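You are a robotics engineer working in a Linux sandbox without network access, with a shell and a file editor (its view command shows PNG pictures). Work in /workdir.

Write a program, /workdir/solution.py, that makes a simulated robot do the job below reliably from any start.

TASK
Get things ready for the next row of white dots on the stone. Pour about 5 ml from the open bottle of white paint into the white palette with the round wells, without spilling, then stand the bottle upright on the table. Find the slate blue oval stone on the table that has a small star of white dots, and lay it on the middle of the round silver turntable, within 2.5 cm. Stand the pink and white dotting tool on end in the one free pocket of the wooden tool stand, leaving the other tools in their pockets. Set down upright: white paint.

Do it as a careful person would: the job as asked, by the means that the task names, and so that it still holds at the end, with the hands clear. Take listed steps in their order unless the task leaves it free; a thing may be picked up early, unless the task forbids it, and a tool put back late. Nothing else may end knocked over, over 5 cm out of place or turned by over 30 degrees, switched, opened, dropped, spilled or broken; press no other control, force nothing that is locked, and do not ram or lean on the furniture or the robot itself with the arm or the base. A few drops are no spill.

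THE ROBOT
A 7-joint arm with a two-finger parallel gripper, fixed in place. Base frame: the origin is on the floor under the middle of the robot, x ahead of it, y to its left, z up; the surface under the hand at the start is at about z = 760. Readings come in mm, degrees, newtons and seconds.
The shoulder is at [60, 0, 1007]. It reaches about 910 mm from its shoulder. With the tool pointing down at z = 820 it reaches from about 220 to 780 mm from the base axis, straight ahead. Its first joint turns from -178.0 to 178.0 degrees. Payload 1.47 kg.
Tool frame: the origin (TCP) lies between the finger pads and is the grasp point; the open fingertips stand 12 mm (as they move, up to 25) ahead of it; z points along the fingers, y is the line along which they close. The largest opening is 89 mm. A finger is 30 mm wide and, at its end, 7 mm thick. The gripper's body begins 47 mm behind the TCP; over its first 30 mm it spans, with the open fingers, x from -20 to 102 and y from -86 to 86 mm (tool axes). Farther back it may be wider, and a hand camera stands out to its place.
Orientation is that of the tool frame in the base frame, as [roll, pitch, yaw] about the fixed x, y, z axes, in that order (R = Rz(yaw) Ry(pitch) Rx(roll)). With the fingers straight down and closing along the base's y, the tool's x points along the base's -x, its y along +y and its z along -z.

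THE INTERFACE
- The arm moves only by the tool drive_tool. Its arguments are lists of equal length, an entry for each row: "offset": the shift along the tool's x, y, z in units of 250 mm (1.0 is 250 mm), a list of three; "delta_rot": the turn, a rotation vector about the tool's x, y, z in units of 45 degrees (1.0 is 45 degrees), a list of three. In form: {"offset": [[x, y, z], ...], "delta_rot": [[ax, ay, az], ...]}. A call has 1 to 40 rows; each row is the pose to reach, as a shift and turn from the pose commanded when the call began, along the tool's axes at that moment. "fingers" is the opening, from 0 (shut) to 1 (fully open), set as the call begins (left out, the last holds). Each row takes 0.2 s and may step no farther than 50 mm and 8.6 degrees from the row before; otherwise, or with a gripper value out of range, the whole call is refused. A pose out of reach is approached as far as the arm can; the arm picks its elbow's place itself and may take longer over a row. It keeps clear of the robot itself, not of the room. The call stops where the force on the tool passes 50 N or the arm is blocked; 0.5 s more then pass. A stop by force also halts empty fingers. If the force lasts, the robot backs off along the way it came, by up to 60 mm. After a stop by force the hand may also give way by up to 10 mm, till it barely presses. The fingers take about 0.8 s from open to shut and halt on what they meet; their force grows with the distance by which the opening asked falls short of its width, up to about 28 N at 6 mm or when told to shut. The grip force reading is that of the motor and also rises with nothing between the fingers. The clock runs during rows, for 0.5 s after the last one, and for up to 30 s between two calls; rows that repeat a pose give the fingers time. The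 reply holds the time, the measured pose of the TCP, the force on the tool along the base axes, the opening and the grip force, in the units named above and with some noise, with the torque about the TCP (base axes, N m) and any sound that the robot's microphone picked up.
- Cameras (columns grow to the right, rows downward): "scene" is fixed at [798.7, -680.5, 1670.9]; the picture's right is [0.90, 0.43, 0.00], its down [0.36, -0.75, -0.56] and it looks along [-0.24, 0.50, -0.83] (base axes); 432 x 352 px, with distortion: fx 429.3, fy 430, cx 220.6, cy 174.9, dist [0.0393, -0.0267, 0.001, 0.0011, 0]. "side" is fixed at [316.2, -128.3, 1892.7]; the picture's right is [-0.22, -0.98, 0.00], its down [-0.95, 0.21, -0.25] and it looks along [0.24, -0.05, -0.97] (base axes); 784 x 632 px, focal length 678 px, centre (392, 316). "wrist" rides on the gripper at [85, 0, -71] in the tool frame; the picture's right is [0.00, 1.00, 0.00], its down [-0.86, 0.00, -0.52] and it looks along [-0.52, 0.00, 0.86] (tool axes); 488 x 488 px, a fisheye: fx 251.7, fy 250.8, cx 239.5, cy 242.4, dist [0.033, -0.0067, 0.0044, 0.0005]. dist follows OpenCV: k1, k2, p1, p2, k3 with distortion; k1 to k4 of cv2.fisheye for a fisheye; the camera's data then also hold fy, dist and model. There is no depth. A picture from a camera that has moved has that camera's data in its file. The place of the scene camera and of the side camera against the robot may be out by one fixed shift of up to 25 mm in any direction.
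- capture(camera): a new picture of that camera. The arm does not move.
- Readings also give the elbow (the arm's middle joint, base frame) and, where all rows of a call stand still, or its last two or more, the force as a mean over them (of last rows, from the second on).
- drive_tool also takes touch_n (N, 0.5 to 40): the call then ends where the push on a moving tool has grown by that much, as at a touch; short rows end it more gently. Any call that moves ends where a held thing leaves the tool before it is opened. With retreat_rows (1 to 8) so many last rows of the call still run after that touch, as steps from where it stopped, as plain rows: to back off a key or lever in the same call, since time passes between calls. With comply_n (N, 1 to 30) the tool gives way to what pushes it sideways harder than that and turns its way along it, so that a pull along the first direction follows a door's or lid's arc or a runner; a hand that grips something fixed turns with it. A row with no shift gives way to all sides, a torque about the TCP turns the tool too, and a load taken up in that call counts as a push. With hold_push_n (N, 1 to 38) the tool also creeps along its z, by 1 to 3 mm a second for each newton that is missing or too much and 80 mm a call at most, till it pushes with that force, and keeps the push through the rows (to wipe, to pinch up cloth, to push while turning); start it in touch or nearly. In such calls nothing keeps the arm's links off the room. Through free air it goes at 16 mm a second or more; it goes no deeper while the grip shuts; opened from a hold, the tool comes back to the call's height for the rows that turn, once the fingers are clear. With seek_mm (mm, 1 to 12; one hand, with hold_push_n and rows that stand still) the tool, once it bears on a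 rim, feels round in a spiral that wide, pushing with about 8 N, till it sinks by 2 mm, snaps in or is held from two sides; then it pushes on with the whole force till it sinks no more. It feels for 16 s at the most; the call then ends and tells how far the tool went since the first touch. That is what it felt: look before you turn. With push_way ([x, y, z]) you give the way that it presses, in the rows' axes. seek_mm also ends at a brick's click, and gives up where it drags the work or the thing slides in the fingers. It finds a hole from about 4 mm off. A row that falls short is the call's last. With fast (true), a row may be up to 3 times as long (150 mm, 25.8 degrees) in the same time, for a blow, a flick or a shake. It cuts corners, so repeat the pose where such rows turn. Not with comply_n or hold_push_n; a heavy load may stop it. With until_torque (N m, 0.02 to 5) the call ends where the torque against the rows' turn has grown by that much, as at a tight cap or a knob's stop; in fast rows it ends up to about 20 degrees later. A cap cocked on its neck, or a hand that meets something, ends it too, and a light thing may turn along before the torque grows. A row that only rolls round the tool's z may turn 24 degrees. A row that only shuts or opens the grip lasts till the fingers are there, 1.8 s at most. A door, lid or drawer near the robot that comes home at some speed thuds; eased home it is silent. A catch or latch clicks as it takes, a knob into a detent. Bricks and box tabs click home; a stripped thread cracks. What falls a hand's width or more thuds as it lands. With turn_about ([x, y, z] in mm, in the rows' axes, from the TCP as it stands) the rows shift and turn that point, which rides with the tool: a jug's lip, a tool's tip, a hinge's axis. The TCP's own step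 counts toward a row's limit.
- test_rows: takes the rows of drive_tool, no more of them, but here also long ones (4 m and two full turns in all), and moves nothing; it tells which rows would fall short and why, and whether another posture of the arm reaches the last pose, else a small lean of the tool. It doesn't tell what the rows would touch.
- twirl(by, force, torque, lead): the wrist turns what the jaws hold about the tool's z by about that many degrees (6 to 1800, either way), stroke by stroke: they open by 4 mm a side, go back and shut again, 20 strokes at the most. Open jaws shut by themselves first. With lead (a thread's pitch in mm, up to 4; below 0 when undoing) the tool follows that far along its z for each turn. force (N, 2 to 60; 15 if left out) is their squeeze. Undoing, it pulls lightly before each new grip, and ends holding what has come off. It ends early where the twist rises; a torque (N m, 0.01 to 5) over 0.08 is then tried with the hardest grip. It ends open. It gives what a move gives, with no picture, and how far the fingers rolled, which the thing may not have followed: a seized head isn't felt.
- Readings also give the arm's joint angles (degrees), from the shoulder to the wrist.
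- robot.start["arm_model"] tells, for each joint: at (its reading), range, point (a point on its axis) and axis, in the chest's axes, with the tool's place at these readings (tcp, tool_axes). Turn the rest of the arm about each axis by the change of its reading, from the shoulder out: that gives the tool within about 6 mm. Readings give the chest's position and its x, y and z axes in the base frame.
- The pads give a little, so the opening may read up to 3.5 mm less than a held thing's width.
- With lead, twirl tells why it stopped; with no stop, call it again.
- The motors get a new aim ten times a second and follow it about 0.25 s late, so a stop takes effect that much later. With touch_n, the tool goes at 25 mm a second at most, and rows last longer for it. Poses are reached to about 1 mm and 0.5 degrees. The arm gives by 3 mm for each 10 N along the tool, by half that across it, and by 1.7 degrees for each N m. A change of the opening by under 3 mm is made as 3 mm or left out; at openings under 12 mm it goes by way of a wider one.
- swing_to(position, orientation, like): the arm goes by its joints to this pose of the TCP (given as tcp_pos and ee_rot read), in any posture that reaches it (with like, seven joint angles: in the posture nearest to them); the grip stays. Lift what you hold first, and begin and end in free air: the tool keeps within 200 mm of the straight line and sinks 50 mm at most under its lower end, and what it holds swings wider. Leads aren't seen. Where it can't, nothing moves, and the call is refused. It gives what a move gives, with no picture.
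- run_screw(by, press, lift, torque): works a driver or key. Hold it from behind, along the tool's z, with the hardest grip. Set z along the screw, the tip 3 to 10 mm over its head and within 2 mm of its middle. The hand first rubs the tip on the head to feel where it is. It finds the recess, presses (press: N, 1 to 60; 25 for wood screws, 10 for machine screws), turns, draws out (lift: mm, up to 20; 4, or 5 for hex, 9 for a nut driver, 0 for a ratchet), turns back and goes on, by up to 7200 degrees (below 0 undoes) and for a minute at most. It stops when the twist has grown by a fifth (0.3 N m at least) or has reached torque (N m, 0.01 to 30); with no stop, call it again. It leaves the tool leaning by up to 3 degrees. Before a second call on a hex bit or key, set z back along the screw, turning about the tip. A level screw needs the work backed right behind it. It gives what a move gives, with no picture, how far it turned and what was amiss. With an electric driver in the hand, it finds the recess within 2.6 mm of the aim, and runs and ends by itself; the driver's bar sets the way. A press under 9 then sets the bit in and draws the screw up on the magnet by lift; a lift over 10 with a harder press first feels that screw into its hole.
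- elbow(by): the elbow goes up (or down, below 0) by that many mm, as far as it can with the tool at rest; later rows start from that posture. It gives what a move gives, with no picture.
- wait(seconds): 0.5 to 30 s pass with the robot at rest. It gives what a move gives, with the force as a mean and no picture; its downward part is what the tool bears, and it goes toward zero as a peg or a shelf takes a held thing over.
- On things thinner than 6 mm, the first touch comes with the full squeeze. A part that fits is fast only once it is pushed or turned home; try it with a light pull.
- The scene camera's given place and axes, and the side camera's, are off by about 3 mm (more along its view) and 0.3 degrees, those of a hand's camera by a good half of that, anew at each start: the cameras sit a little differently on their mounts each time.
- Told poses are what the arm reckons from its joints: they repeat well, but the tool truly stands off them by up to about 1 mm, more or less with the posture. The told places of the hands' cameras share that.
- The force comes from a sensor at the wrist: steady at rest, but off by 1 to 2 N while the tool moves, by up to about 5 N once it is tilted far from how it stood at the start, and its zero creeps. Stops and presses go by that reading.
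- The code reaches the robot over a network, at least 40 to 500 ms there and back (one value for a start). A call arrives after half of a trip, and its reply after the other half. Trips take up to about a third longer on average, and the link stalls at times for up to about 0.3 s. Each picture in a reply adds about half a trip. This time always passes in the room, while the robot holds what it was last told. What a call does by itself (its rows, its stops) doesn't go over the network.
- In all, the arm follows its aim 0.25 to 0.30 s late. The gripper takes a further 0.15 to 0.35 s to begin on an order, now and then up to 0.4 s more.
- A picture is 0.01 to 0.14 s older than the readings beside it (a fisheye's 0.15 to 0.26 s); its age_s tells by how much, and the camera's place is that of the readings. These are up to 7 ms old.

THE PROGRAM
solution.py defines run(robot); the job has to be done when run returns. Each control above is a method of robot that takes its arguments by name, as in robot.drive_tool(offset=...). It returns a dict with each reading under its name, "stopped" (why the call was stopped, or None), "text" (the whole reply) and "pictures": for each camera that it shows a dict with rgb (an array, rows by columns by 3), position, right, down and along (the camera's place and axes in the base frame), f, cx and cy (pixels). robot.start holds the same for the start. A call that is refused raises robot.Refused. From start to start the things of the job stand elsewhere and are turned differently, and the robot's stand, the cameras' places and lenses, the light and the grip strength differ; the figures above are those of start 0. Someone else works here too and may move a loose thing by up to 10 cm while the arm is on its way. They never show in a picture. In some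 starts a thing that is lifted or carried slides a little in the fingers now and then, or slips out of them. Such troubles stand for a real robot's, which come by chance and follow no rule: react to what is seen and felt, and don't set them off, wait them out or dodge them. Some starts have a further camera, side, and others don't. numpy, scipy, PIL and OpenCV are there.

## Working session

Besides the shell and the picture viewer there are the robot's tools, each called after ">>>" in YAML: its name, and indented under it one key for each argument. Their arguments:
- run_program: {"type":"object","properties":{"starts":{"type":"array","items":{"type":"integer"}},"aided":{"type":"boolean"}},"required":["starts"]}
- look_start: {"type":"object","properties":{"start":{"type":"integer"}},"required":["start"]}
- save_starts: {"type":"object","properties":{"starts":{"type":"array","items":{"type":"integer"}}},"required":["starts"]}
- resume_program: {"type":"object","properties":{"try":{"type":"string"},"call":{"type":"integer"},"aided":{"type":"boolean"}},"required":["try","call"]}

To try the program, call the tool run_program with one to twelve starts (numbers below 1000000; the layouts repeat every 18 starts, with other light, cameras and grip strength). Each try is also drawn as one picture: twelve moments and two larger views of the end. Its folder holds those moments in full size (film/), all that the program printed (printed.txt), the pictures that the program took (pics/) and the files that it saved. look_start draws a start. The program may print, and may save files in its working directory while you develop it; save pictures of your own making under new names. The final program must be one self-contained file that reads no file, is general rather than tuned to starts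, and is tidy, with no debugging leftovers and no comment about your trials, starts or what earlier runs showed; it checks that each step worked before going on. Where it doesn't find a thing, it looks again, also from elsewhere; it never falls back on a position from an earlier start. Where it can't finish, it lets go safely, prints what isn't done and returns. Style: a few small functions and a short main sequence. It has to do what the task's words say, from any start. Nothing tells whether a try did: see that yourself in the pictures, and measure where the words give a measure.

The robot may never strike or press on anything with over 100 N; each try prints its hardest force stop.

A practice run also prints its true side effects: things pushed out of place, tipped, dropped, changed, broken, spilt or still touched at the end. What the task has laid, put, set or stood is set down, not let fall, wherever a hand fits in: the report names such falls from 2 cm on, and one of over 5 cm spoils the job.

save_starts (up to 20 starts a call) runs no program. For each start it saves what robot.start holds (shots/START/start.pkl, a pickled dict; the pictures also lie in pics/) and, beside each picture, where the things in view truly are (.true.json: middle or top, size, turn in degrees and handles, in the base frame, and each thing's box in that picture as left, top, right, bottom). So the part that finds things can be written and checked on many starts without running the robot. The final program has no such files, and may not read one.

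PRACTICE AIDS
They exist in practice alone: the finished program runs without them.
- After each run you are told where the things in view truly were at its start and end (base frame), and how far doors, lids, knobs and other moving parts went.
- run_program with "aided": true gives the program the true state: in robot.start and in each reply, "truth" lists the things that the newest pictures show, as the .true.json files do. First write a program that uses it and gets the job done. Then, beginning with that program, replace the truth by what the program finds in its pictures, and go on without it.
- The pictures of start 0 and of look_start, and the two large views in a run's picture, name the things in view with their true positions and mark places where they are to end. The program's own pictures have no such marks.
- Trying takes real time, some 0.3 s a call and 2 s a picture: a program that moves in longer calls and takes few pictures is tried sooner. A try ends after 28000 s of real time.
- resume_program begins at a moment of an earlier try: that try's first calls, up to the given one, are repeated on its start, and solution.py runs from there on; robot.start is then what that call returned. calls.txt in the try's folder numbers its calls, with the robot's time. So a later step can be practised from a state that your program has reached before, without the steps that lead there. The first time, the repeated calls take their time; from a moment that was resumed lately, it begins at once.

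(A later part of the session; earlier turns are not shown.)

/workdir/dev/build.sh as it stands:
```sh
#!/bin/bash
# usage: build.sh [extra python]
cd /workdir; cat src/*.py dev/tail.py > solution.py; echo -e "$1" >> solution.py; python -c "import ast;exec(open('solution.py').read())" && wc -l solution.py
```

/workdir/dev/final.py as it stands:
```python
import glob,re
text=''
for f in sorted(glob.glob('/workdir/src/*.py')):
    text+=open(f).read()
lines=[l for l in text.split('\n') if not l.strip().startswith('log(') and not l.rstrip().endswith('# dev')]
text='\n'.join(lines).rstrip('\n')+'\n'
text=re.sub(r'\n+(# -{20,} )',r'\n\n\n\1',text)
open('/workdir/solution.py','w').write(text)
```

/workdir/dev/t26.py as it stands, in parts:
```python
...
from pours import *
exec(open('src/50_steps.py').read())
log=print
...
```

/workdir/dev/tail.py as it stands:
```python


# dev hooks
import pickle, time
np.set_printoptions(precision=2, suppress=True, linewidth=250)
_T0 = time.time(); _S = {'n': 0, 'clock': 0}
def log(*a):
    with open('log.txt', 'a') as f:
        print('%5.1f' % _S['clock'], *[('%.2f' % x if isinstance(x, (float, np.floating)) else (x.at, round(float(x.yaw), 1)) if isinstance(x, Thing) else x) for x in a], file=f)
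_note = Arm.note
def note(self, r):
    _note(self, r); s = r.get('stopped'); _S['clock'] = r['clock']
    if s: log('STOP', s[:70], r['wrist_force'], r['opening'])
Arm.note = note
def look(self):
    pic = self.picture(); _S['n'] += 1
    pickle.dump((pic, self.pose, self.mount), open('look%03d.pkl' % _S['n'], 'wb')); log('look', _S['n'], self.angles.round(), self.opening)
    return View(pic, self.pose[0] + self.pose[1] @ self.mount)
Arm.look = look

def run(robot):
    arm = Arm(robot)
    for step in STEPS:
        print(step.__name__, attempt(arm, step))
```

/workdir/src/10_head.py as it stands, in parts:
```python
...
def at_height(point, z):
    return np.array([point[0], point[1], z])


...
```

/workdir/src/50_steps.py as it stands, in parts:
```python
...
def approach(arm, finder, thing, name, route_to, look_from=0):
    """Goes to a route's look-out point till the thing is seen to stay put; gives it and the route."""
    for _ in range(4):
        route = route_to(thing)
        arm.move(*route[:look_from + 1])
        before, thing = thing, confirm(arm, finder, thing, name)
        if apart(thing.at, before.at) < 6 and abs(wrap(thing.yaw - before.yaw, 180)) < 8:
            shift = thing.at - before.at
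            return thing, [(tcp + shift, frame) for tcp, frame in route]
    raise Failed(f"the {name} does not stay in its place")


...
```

>>> run_program:
  starts: [1077,1079,1084,1058,1063]
  aided: true

```text
start 1077: the program ran to its end; ended at 79 s after 40 calls; force stops 0; side effects: paint white tipped; spilled 34 ml or g; paint white is still touched; something was spilt; picture: runs/055_start1077/film.png
truly, at the start (base frame, mm): white paint bottle middle [432.0, 476.0, 810.0], turned -111.0 degrees; paint palette middle [777.0, 274.0, 767.0], turned -97.0 degrees; craft table top [620.0, 150.0, 760.0], turned -90.0 degrees; slate blue oval stone middle [571.0, 194.0, 770.0], turned -87.0 degrees; turntable top top [580.0, -120.0, 793.0], turned -90.0 degrees; pink and white dotting tool middle [703.0, 94.0, 766.0], turned 4.0 degrees; free tool stand pocket top [862.0, 42.0, 768.0], turned -90.0 degrees; paper towel middle [638.0, 162.0, 760.0], its own corners [[507.0, 310.0, 760.0], [489.0, 31.0, 760.0], [769.0, 13.0, 760.0], [787.0, 293.0, 760.0]], 100% lying open; paint bottle cap middle [410.0, 400.0, 767.0], turned -90.0 degrees; turntable plate middle [580.0, -120.0, 788.0], turned to -0.0 degrees (shut 0.0, open 360.0); cotton swab middle [641.0, -35.0, 762.0], turned -100.0 degrees; painting turntable middle [580.0, -120.0, 770.0], turned -90.0 degrees; cotton swab middle [663.0, -35.0, 762.0], turned -93.0 degrees; cotton swab middle [685.0, -35.0, 762.0], turned -86.0 degrees; blue paint pot middle [610.0, 400.0, 774.0], turned -90.0 degrees
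truly, at the end (base frame, mm): white paint bottle middle [771.0, 70.0, 902.0], turned 159.0 degrees; paint palette middle [777.0, 274.0, 767.0], turned -97.0 degrees; craft table top [620.0, 150.0, 760.0], turned -90.0 degrees; slate blue oval stone middle [571.0, 194.0, 770.0], turned -87.0 degrees; turntable top top [580.0, -120.0, 793.0], turned -90.0 degrees; pink and white dotting tool middle [703.0, 96.0, 766.0], turned 4.0 degrees; free tool stand pocket top [862.0, 42.0, 768.0], turned -90.0 degrees; green and white dotting tool middle [864.0, 74.0, 836.0], turned -43.0 degrees; purple and white dotting tool middle [864.0, 108.0, 836.0], turned -43.0 degrees; yellow and white dotting tool middle [864.0, 142.0, 836.0], turned -43.0 degrees; green dotting rod middle [898.0, 76.0, 828.0], turned -90.0 degrees; teal and white dotting tool middle [864.0, 176.0, 836.0], turned -47.0 degrees; yellow dotting rod middle [898.0, 110.0, 828.0], turned -90.0 degrees; blue dotting rod middle [898.0, 42.0, 828.0], turned -90.0 degrees; orange dotting rod middle [898.0, 144.0, 828.0], turned -90.0 degrees; wooden tool stand middle [880.0, 110.0, 786.0], turned -90.0 degrees
truly, parts that move: turntable plate turns from 0 (shut) to 360 (open) degrees: -0 at the start, -0 to -0 on the way, -0 at the end; work lamp head turns from -40 (shut) to 40 (open) degrees: -0 at the start, -0 to -0 on the way, -0 at the end; dial turns from 0 (shut) to 355 (open) degrees: 0 at the start, 0 to 0 on the way, 0 at the end

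start 1079: the program ran to its end; ended at 65 s after 30 calls; force stops 0; side effects: paint white tipped; spilled 32 ml or g; paint white is still touched; something was spilt; picture: runs/055_start1079/film.png
truly, at the start (base frame, mm): white paint bottle middle [279.0, 410.0, 810.0], turned -54.0 degrees; paint palette middle [760.0, 172.0, 767.0], turned 161.0 degrees; craft table top [620.0, 100.0, 760.0], turned -90.0 degrees; slate blue oval stone middle [742.0, -11.0, 770.0], turned -87.0 degrees; turntable top top [580.0, -170.0, 793.0], turned -90.0 degrees; pink and white dotting tool middle [703.0, 44.0, 766.0], turned 4.0 degrees; free tool stand pocket top [862.0, -8.0, 768.0], turned -90.0 degrees; turntable plate middle [580.0, -170.0, 788.0], turned to -0.0 degrees (shut 0.0, open 360.0); black round stone middle [550.0, -330.0, 770.0], turned -82.0 degrees; painting turntable middle [580.0, -170.0, 770.0], turned -90.0 degrees; teal oval stone middle [545.0, -430.0, 769.0], turned -10.0 degrees; varnish brush middle [625.0, -400.0, 765.0], turned 91.0 degrees; cotton swab middle [641.0, -85.0, 762.0], turned -100.0 degrees; cotton swab middle [663.0, -85.0, 762.0], turned -93.0 degrees; cotton swab middle [685.0, -85.0, 762.0], turned -86.0 degrees; rinsing water cup middle [750.0, -135.0, 798.0], turned -90.0 degrees
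truly, at the end (base frame, mm): white paint bottle middle [721.0, 1.0, 903.0], turned 108.0 degrees; paint palette middle [760.0, 172.0, 767.0], turned 161.0 degrees; craft table top [620.0, 100.0, 760.0], turned -90.0 degrees; slate blue oval stone middle [742.0, -11.0, 770.0], turned -87.0 degrees; turntable top top [580.0, -170.0, 793.0], turned -90.0 degrees; pink and white dotting tool middle [702.0, 55.0, 766.0], turned 3.0 degrees; free tool stand pocket top [862.0, -8.0, 768.0], turned -90.0 degrees; green and white dotting tool middle [864.0, 24.0, 836.0], turned -43.0 degrees; purple and white dotting tool middle [864.0, 58.0, 836.0], turned -43.0 degrees; cotton swab middle [685.0, -85.0, 762.0], turned -86.0 degrees; cotton swab middle [663.0, -85.0, 762.0], turned -93.0 degrees; yellow and white dotting tool middle [864.0, 92.0, 836.0], turned -43.0 degrees; rinsing water cup middle [750.0, -135.0, 798.0], turned -90.0 degrees; cotton swab middle [641.0, -85.0, 762.0], turned -100.0 degrees; blue dotting rod middle [898.0, -8.0, 828.0], turned -90.0 degrees; green dotting rod middle [898.0, 26.0, 828.0], turned -90.0 degrees
truly, parts that move: turntable plate turns from 0 (shut) to 360 (open) degrees: -0 at the start, -0 to -0 on the way, -0 at the end; work lamp head turns from -40 (shut) to 40 (open) degrees: -0 at the start, -0 to -0 on the way, -0 at the end; left table drawer slides from 0 (shut) to 320 (open) mm: 0 at the start, 0 to 0 on the way, 0 at the end

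start 1084: the program ran to its end; ended at 66 s after 27 calls; force stops 0; side effects: paint white tipped; spilled 29 ml or g; paint white is still touched; something was spilt; picture: runs/055_start1084/film.png
truly, at the start (base frame, mm): white paint bottle middle [335.0, 228.0, 810.0], turned -78.0 degrees; paint palette middle [725.0, 61.0, 767.0], turned 84.0 degrees; craft table top [620.0, -50.0, 760.0], turned -90.0 degrees; slate blue oval stone middle [531.0, -38.0, 770.0], turned -87.0 degrees; turntable top top [580.0, -320.0, 793.0], turned -90.0 degrees; pink and white dotting tool middle [703.0, -106.0, 766.0], turned 4.0 degrees; free tool stand pocket top [862.0, -158.0, 768.0], turned -90.0 degrees
truly, at the end (base frame, mm): white paint bottle middle [684.0, -96.0, 901.0], turned 133.0 degrees; paint palette middle [725.0, 61.0, 767.0], turned 84.0 degrees; craft table top [620.0, -50.0, 760.0], turned -90.0 degrees; slate blue oval stone middle [531.0, -38.0, 770.0], turned -87.0 degrees; turntable top top [580.0, -320.0, 793.0], turned -90.0 degrees; pink and white dotting tool middle [703.0, -106.0, 766.0], turned 4.0 degrees; free tool stand pocket top [862.0, -158.0, 768.0], turned -90.0 degrees; paper towel middle [638.0, -38.0, 760.0], its own corners [[507.0, 110.0, 760.0], [489.0, -169.0, 760.0], [769.0, -187.0, 760.0], [787.0, 93.0, 760.0]], 100% lying open; purple and white dotting tool middle [864.0, -92.0, 836.0], turned -43.0 degrees; yellow and white dotting tool middle [864.0, -58.0, 836.0], turned -43.0 degrees; green and white dotting tool middle [864.0, -126.0, 836.0], turned -43.0 degrees; cotton swab middle [685.0, -235.0, 762.0], turned -86.0 degrees; teal and white dotting tool middle [864.0, -24.0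, 836.0], turned -47.0 degrees; cotton swab middle [663.0, -235.0, 762.0], turned -93.0 degrees; cotton swab middle [641.0, -235.0, 762.0], turned -100.0 degrees; yellow dotting rod middle [898.0, -90.0, 828.0], turned -90.0 degrees
truly, parts that move: work lamp head turns from -40 (shut) to 40 (open) degrees: -0 at the start, -0 to -0 on the way, -0 at the end

start 1058: the program ran to its end; ended at 81 s after 32 calls; force stops 0; side effects: paint white tipped; spilled 28 ml or g; paint white is still touched; something was spilt; picture: runs/055_start1058/film.png
truly, at the start (base frame, mm): white paint bottle middle [360.0, 503.0, 810.0], turned -47.0 degrees; paint palette middle [579.0, 312.0, 767.0], turned -29.0 degrees; craft table top [670.0, 200.0, 760.0], turned -90.0 degrees; slate blue oval stone middle [727.0, 267.0, 770.0], turned -87.0 degrees; turntable top top [630.0, -70.0, 793.0], turned -90.0 degrees; pink and white dotting tool middle [753.0, 144.0, 766.0], turned 4.0 degrees; free tool stand pocket top [912.0, 92.0, 768.0], turned -90.0 degrees; turntable plate middle [630.0, -70.0, 788.0], turned to -0.0 degrees (shut 0.0, open 360.0); painting turntable middle [630.0, -70.0, 770.0], turned -90.0 degrees; black round stone middle [600.0, -230.0, 770.0], turned -82.0 degrees; cotton swab middle [691.0, 15.0, 762.0], turned -100.0 degrees; cotton swab middle [713.0, 15.0, 762.0], turned -93.0 degrees; cotton swab middle [735.0, 15.0, 762.0], turned -86.0 degrees; right table drawer middle [469.0, -180.0, 659.0], slid to 0.0 (shut 0.0, open 320.0); teal oval stone middle [595.0, -330.0, 769.0], turned -10.0 degrees; rinsing water cup middle [800.0, -35.0, 798.0], turned -90.0 degrees
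truly, at the end (base frame, mm): white paint bottle middle [625.0, 121.0, 903.0], turned 96.0 degrees; paint palette middle [579.0, 312.0, 767.0], turned -29.0 degrees; craft table top [670.0, 200.0, 760.0], turned -90.0 degrees; slate blue oval stone middle [727.0, 267.0, 770.0], turned -87.0 degrees; turntable top top [630.0, -70.0, 793.0], turned -90.0 degrees; pink and white dotting tool middle [753.0, 144.0, 766.0], turned 4.0 degrees; free tool stand pocket top [912.0, 92.0, 768.0], turned -90.0 degrees; paper towel middle [688.0, 212.0, 760.0], its own corners [[557.0, 360.0, 760.0], [540.0, 81.0, 760.0], [819.0, 63.0, 760.0], [837.0, 343.0, 760.0]], 100% lying open; cotton swab middle [691.0, 15.0, 762.0], turned -100.0 degrees; cotton swab middle [713.0, 15.0, 762.0], turned -93.0 degrees; cotton swab middle [735.0, 15.0, 762.0], turned -86.0 degrees; turntable plate middle [630.0, -70.0, 788.0], turned to -0.0 degrees (shut 0.0, open 360.0); painting turntable middle [630.0, -70.0, 770.0], turned -90.0 degrees; rinsing water cup middle [800.0, -35.0, 798.0], turned -90.0 degrees; green and white dotting tool middle [914.0, 124.0, 836.0], turned -43.0 degrees; purple and white dotting tool middle [914.0, 158.0, 836.0], turned -43.0 degrees
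truly, parts that move: turntable plate turns from 0 (shut) to 360 (open) degrees: -0 at the start, -0 to -0 on the way, -0 at the end; right table drawer slides from 0 (shut) to 320 (open) mm: 0 at the start, 0 to 0 on the way, 0 at the end; left table drawer slides from 0 (shut) to 320 (open) mm: 0 at the start, 0 to 0 on the way, 0 at the end

start 1063: the program ran to its end; ended at 83 s after 37 calls; force stops 0; side effects: paint white tipped; spilled 23 ml or g; paint white is still touched; something was spilt; picture: runs/055_start1063/film.png
truly, at the start (base frame, mm): white paint bottle middle [426.0, 222.0, 810.0], turned 106.0 degrees; paint palette middle [799.0, 203.0, 767.0], turned -121.0 degrees; craft table top [670.0, 100.0, 760.0], turned -90.0 degrees; slate blue oval stone middle [568.0, 198.0, 770.0], turned -87.0 degrees; turntable top top [630.0, -170.0, 793.0], turned -90.0 degrees; pink and white dotting tool middle [753.0, 44.0, 766.0], turned 4.0 degrees; free tool stand pocket top [912.0, -8.0, 768.0], turned -90.0 degrees; paint bottle cap middle [460.0, 350.0, 767.0], turned -90.0 degrees
truly, at the end (base frame, mm): white paint bottle middle [768.0, 2.0, 903.0], turned -52.0 degrees; paint palette middle [799.0, 203.0, 767.0], turned -121.0 degrees; craft table top [670.0, 100.0, 760.0], turned -90.0 degrees; slate blue oval stone middle [568.0, 198.0, 770.0], turned -87.0 degrees; turntable top top [630.0, -170.0, 793.0], turned -90.0 degrees; pink and white dotting tool middle [753.0, 42.0, 766.0], turned 5.0 degrees; free tool stand pocket top [912.0, -8.0, 768.0], turned -90.0 degrees; green and white dotting tool middle [914.0, 24.0, 836.0], turned -43.0 degrees; purple and white dotting tool middle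 [914.0, 58.0, 836.0], turned -43.0 degrees; cotton swab middle [735.0, -85.0, 762.0], turned -86.0 degrees; cotton swab middle [713.0, -85.0, 762.0], turned -93.0 degrees; yellow and white dotting tool middle [914.0, 92.0, 836.0], turned -43.0 degrees; rinsing water cup middle [800.0, -135.0, 798.0], turned -90.0 degrees; cotton swab middle [691.0, -85.0, 762.0], turned -100.0 degrees; paper towel middle [688.0, 112.0, 760.0], its own corners [[557.0, 260.0, 760.0], [539.0, -19.0, 760.0], [819.0, -37.0, 760.0], [837.0, 243.0, 760.0]], 100% lying open; green dotting rod middle [948.0, 26.0, 828.0], turned -90.0 degrees
truly, parts that move: turntable plate turns from 0 (shut) to 360 (open) degrees: -0 at the start, -0 to -0 on the way, -0 at the end
```

```bash
cd /workdir; dev/build.sh "STEPS=[lay_stone]"
```

```text
942 solution.py
```

>>> resume_program:
  try: "052_start1078"
  call: 148
  aided: true

```text
start 1078: the program ran to its end; ended at 354 s after 67 calls; force stops 0; side effects: none; picture: runs/056_start1078/film.png
truly, at the start (base frame, mm): white paint bottle middle [346.0, 342.0, 810.0], turned -4.0 degrees; paint palette middle [745.0, 231.0, 767.0], turned -165.0 degrees; craft table top [670.0, 100.0, 760.0], turned -90.0 degrees; slate blue oval stone middle [608.0, 191.0, 770.0], turned -87.0 degrees; turntable top top [630.0, -170.0, 793.0], turned -90.0 degrees; pink and white dotting tool middle [753.0, 44.0, 766.0], turned 4.0 degrees; free tool stand pocket top [912.0, -8.0, 768.0], turned -90.0 degrees; turntable plate middle [630.0, -170.0, 788.0], turned to -0.0 degrees (shut 0.0, open 360.0); cotton swab middle [691.0, -85.0, 762.0], turned -100.0 degrees; cotton swab middle [713.0, -85.0, 762.0], turned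 -93.0 degrees; black round stone middle [600.0, -330.0, 770.0], turned -82.0 degrees; cotton swab middle [735.0, -85.0, 762.0], turned -86.0 degrees; paper towel middle [688.0, 112.0, 760.0], its own corners [[557.0, 260.0, 760.0], [539.0, -19.0, 760.0], [819.0, -37.0, 760.0], [837.0, 243.0, 760.0]], 100% lying open
truly, at the end (base frame, mm): white paint bottle middle [342.0, 349.0, 810.0], turned -10.0 degrees; paint palette middle [745.0, 231.0, 767.0], turned -165.0 degrees; craft table top [670.0, 100.0, 760.0], turned -90.0 degrees; slate blue oval stone middle [631.0, -152.0, 802.0], turned -105.0 degrees; turntable top top [630.0, -170.0, 793.0], turned -90.0 degrees; pink and white dotting tool middle [753.0, 46.0, 766.0], turned 4.0 degrees; free tool stand pocket top [912.0, -8.0, 768.0], turned -90.0 degrees; paper towel middle [688.0, 112.0, 760.0], its own corners [[557.0, 260.0, 760.0], [540.0, -19.0, 760.0], [819.0, -37.0, 760.0], [837.0, 243.0, 760.0]], 100% lying open; turntable plate middle [630.0, -170.0, 788.0], turned to 0.1 degrees (shut 0.0, open 360.0); paint bottle cap middle [460.0, 350.0, 767.0], turned -90.0 degrees; cotton swab middle [691.0, -85.0, 762.0], turned -100.0 degrees
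truly, parts that move: turntable plate turns from 0 (shut) to 360 (open) degrees: -0 at the start, -0 to 0.1 on the way, 0.1 at the end
Step broken off: the fingers found no ground.
Step broken off: the fingers found no ground.
Step broken off: the fingers found no ground.
Step broken off: the fingers found no ground.
lay_stone False
```

```bash
cd /workdir; python - <<'E'
def sub(p,a,b):
    s=open(p).read(); assert s.count(a)==1,(p,a); open(p,'w').write(s.replace(a,b))
sub('src/50_steps.py',"shift = thing.at - before.at","shift = at_height(thing.at - before.at, 0)")
E
grep -n "shift = at_height" src/*.py; dev/build.sh "STEPS=[lay_stone]"
```

```text
src/50_steps.py:47:            shift = at_height(thing.at - before.at, 0)
942 solution.py
```

>>> resume_program:
  try: "052_start1078"
  call: 148
  aided: true

```text
start 1078: the program ran to its end; ended at 289 s after 27 calls; force stops 0; side effects: none; picture: runs/057_start1078/film.png
truly, at the start (base frame, mm): white paint bottle middle [346.0, 342.0, 810.0], turned -4.0 degrees; paint palette middle [745.0, 231.0, 767.0], turned -165.0 degrees; craft table top [670.0, 100.0, 760.0], turned -90.0 degrees; slate blue oval stone middle [608.0, 191.0, 770.0], turned -87.0 degrees; turntable top top [630.0, -170.0, 793.0], turned -90.0 degrees; pink and white dotting tool middle [753.0, 44.0, 766.0], turned 4.0 degrees; free tool stand pocket top [912.0, -8.0, 768.0], turned -90.0 degrees; turntable plate middle [630.0, -170.0, 788.0], turned to -0.0 degrees (shut 0.0, open 360.0); cotton swab middle [691.0, -85.0, 762.0], turned -100.0 degrees; cotton swab middle [713.0, -85.0, 762.0], turned -93.0 degrees; black round stone middle [600.0, -330.0, 770.0], turned -82.0 degrees; cotton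 swab middle [735.0, -85.0, 762.0], turned -86.0 degrees; paper towel middle [688.0, 112.0, 760.0], its own corners [[557.0, 260.0, 760.0], [539.0, -19.0, 760.0], [819.0, -37.0, 760.0], [837.0, 243.0, 760.0]], 100% lying open
truly, at the end (base frame, mm): white paint bottle middle [342.0, 349.0, 810.0], turned -10.0 degrees; paint palette middle [745.0, 231.0, 767.0], turned -165.0 degrees; craft table top [670.0, 100.0, 760.0], turned -90.0 degrees; slate blue oval stone middle [632.0, -173.0, 802.0], turned -104.0 degrees; turntable top top [630.0, -170.0, 793.0], turned -89.0 degrees; pink and white dotting tool middle [753.0, 46.0, 766.0], turned 4.0 degrees; free tool stand pocket top [912.0, -8.0, 768.0], turned -90.0 degrees; paper towel middle [688.0, 112.0, 760.0], its own corners [[557.0, 260.0, 760.0], [540.0, -19.0, 760.0], [819.0, -37.0, 760.0], [837.0, 243.0, 760.0]], 100% lying open; turntable plate middle [630.0, -170.0, 788.0], turned to 1.3 degrees (shut 0.0, open 360.0); paint bottle cap middle [460.0, 350.0, 767.0], turned -90.0 degrees; cotton swab middle [691.0, -85.0, 762.0], turned -100.0 degrees
truly, parts that move: turntable plate turns from 0 (shut) to 360 (open) degrees: -0 at the start, -0 to 1.7 on the way, 1.3 at the end
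lay_stone True
```

```bash
cd /workdir; python dev/final.py; python -m pyflakes solution.py 2>/dev/null; python -c "import ast;ast.parse(open('solution.py').read())"; grep -nE "log\(|# dev|open\(|pickle|truth" solution.py; wc -l solution.py; diff solution.py dev/final_052.py; cp solution.py dev/final_058.py
```

```text
181:            level = np.log(light(view.colours(tcp + (bands - place) @ pose.T)) + 20)
208:    dy, dx = np.gradient(blur(np.log(level + 10), 1.0))
299:        inner, ring, outer = np.log(light(view.colours(places)) + 10)
327:    level = np.log(light(view.colours(rings.reshape(-1, 36, 3))) + 10).reshape(rings.shape[:3])
352:    ratio = blur(np.log((light(first.colours(places)) + 10) / (light(second.colours(places)) + 10)), 1.5)
905 solution.py
26d25
< FLOW = 0.35  # the least ml that a step of the pour adds once the paint runs
340c339
<     scale = ([7, 12, 13.7, 14.2, 17], [0.3, 2.6, 3.6, 4.2, 7]) if heaped else ([12, 15.5, 17, 19], [0, 3.1, 4.8, 6.5])
---
>     scale = ([7, 12, 13.7, 14.2, 17], [0.3, 2.6, 3.6, 4.2, 7]) if heaped else ([12, 15.5, 16.2, 19], [0, 3, 4.5, 6.5])
342,343c341,342
<     if before > 2 and (clearness < 0.38 or amount < before - 1.1):  # the patch is lost in glare: assume a brisk flow
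<         return before + 2 * FLOW
---
>     if before > 2 and (clearness < 0.38 or amount < before - 1.1):  # in a full well the patch blends with the rim
>         return DOSE
661c660
<             shift = at_height(thing.at - before.at, 0)
---
>             shift = thing.at - before.at
723c722
<     aim, now, running = pouring(well, tilt, mouth), mouth, max(2, poured + 0.8)
---
>     aim, now = pouring(well, tilt, mouth), mouth
727c726
<         before, poured = poured, max(gauge(view, well, poured), poured + FLOW if poured > running else 0)
---
>         before, poured = poured, gauge(view, well, poured)
```

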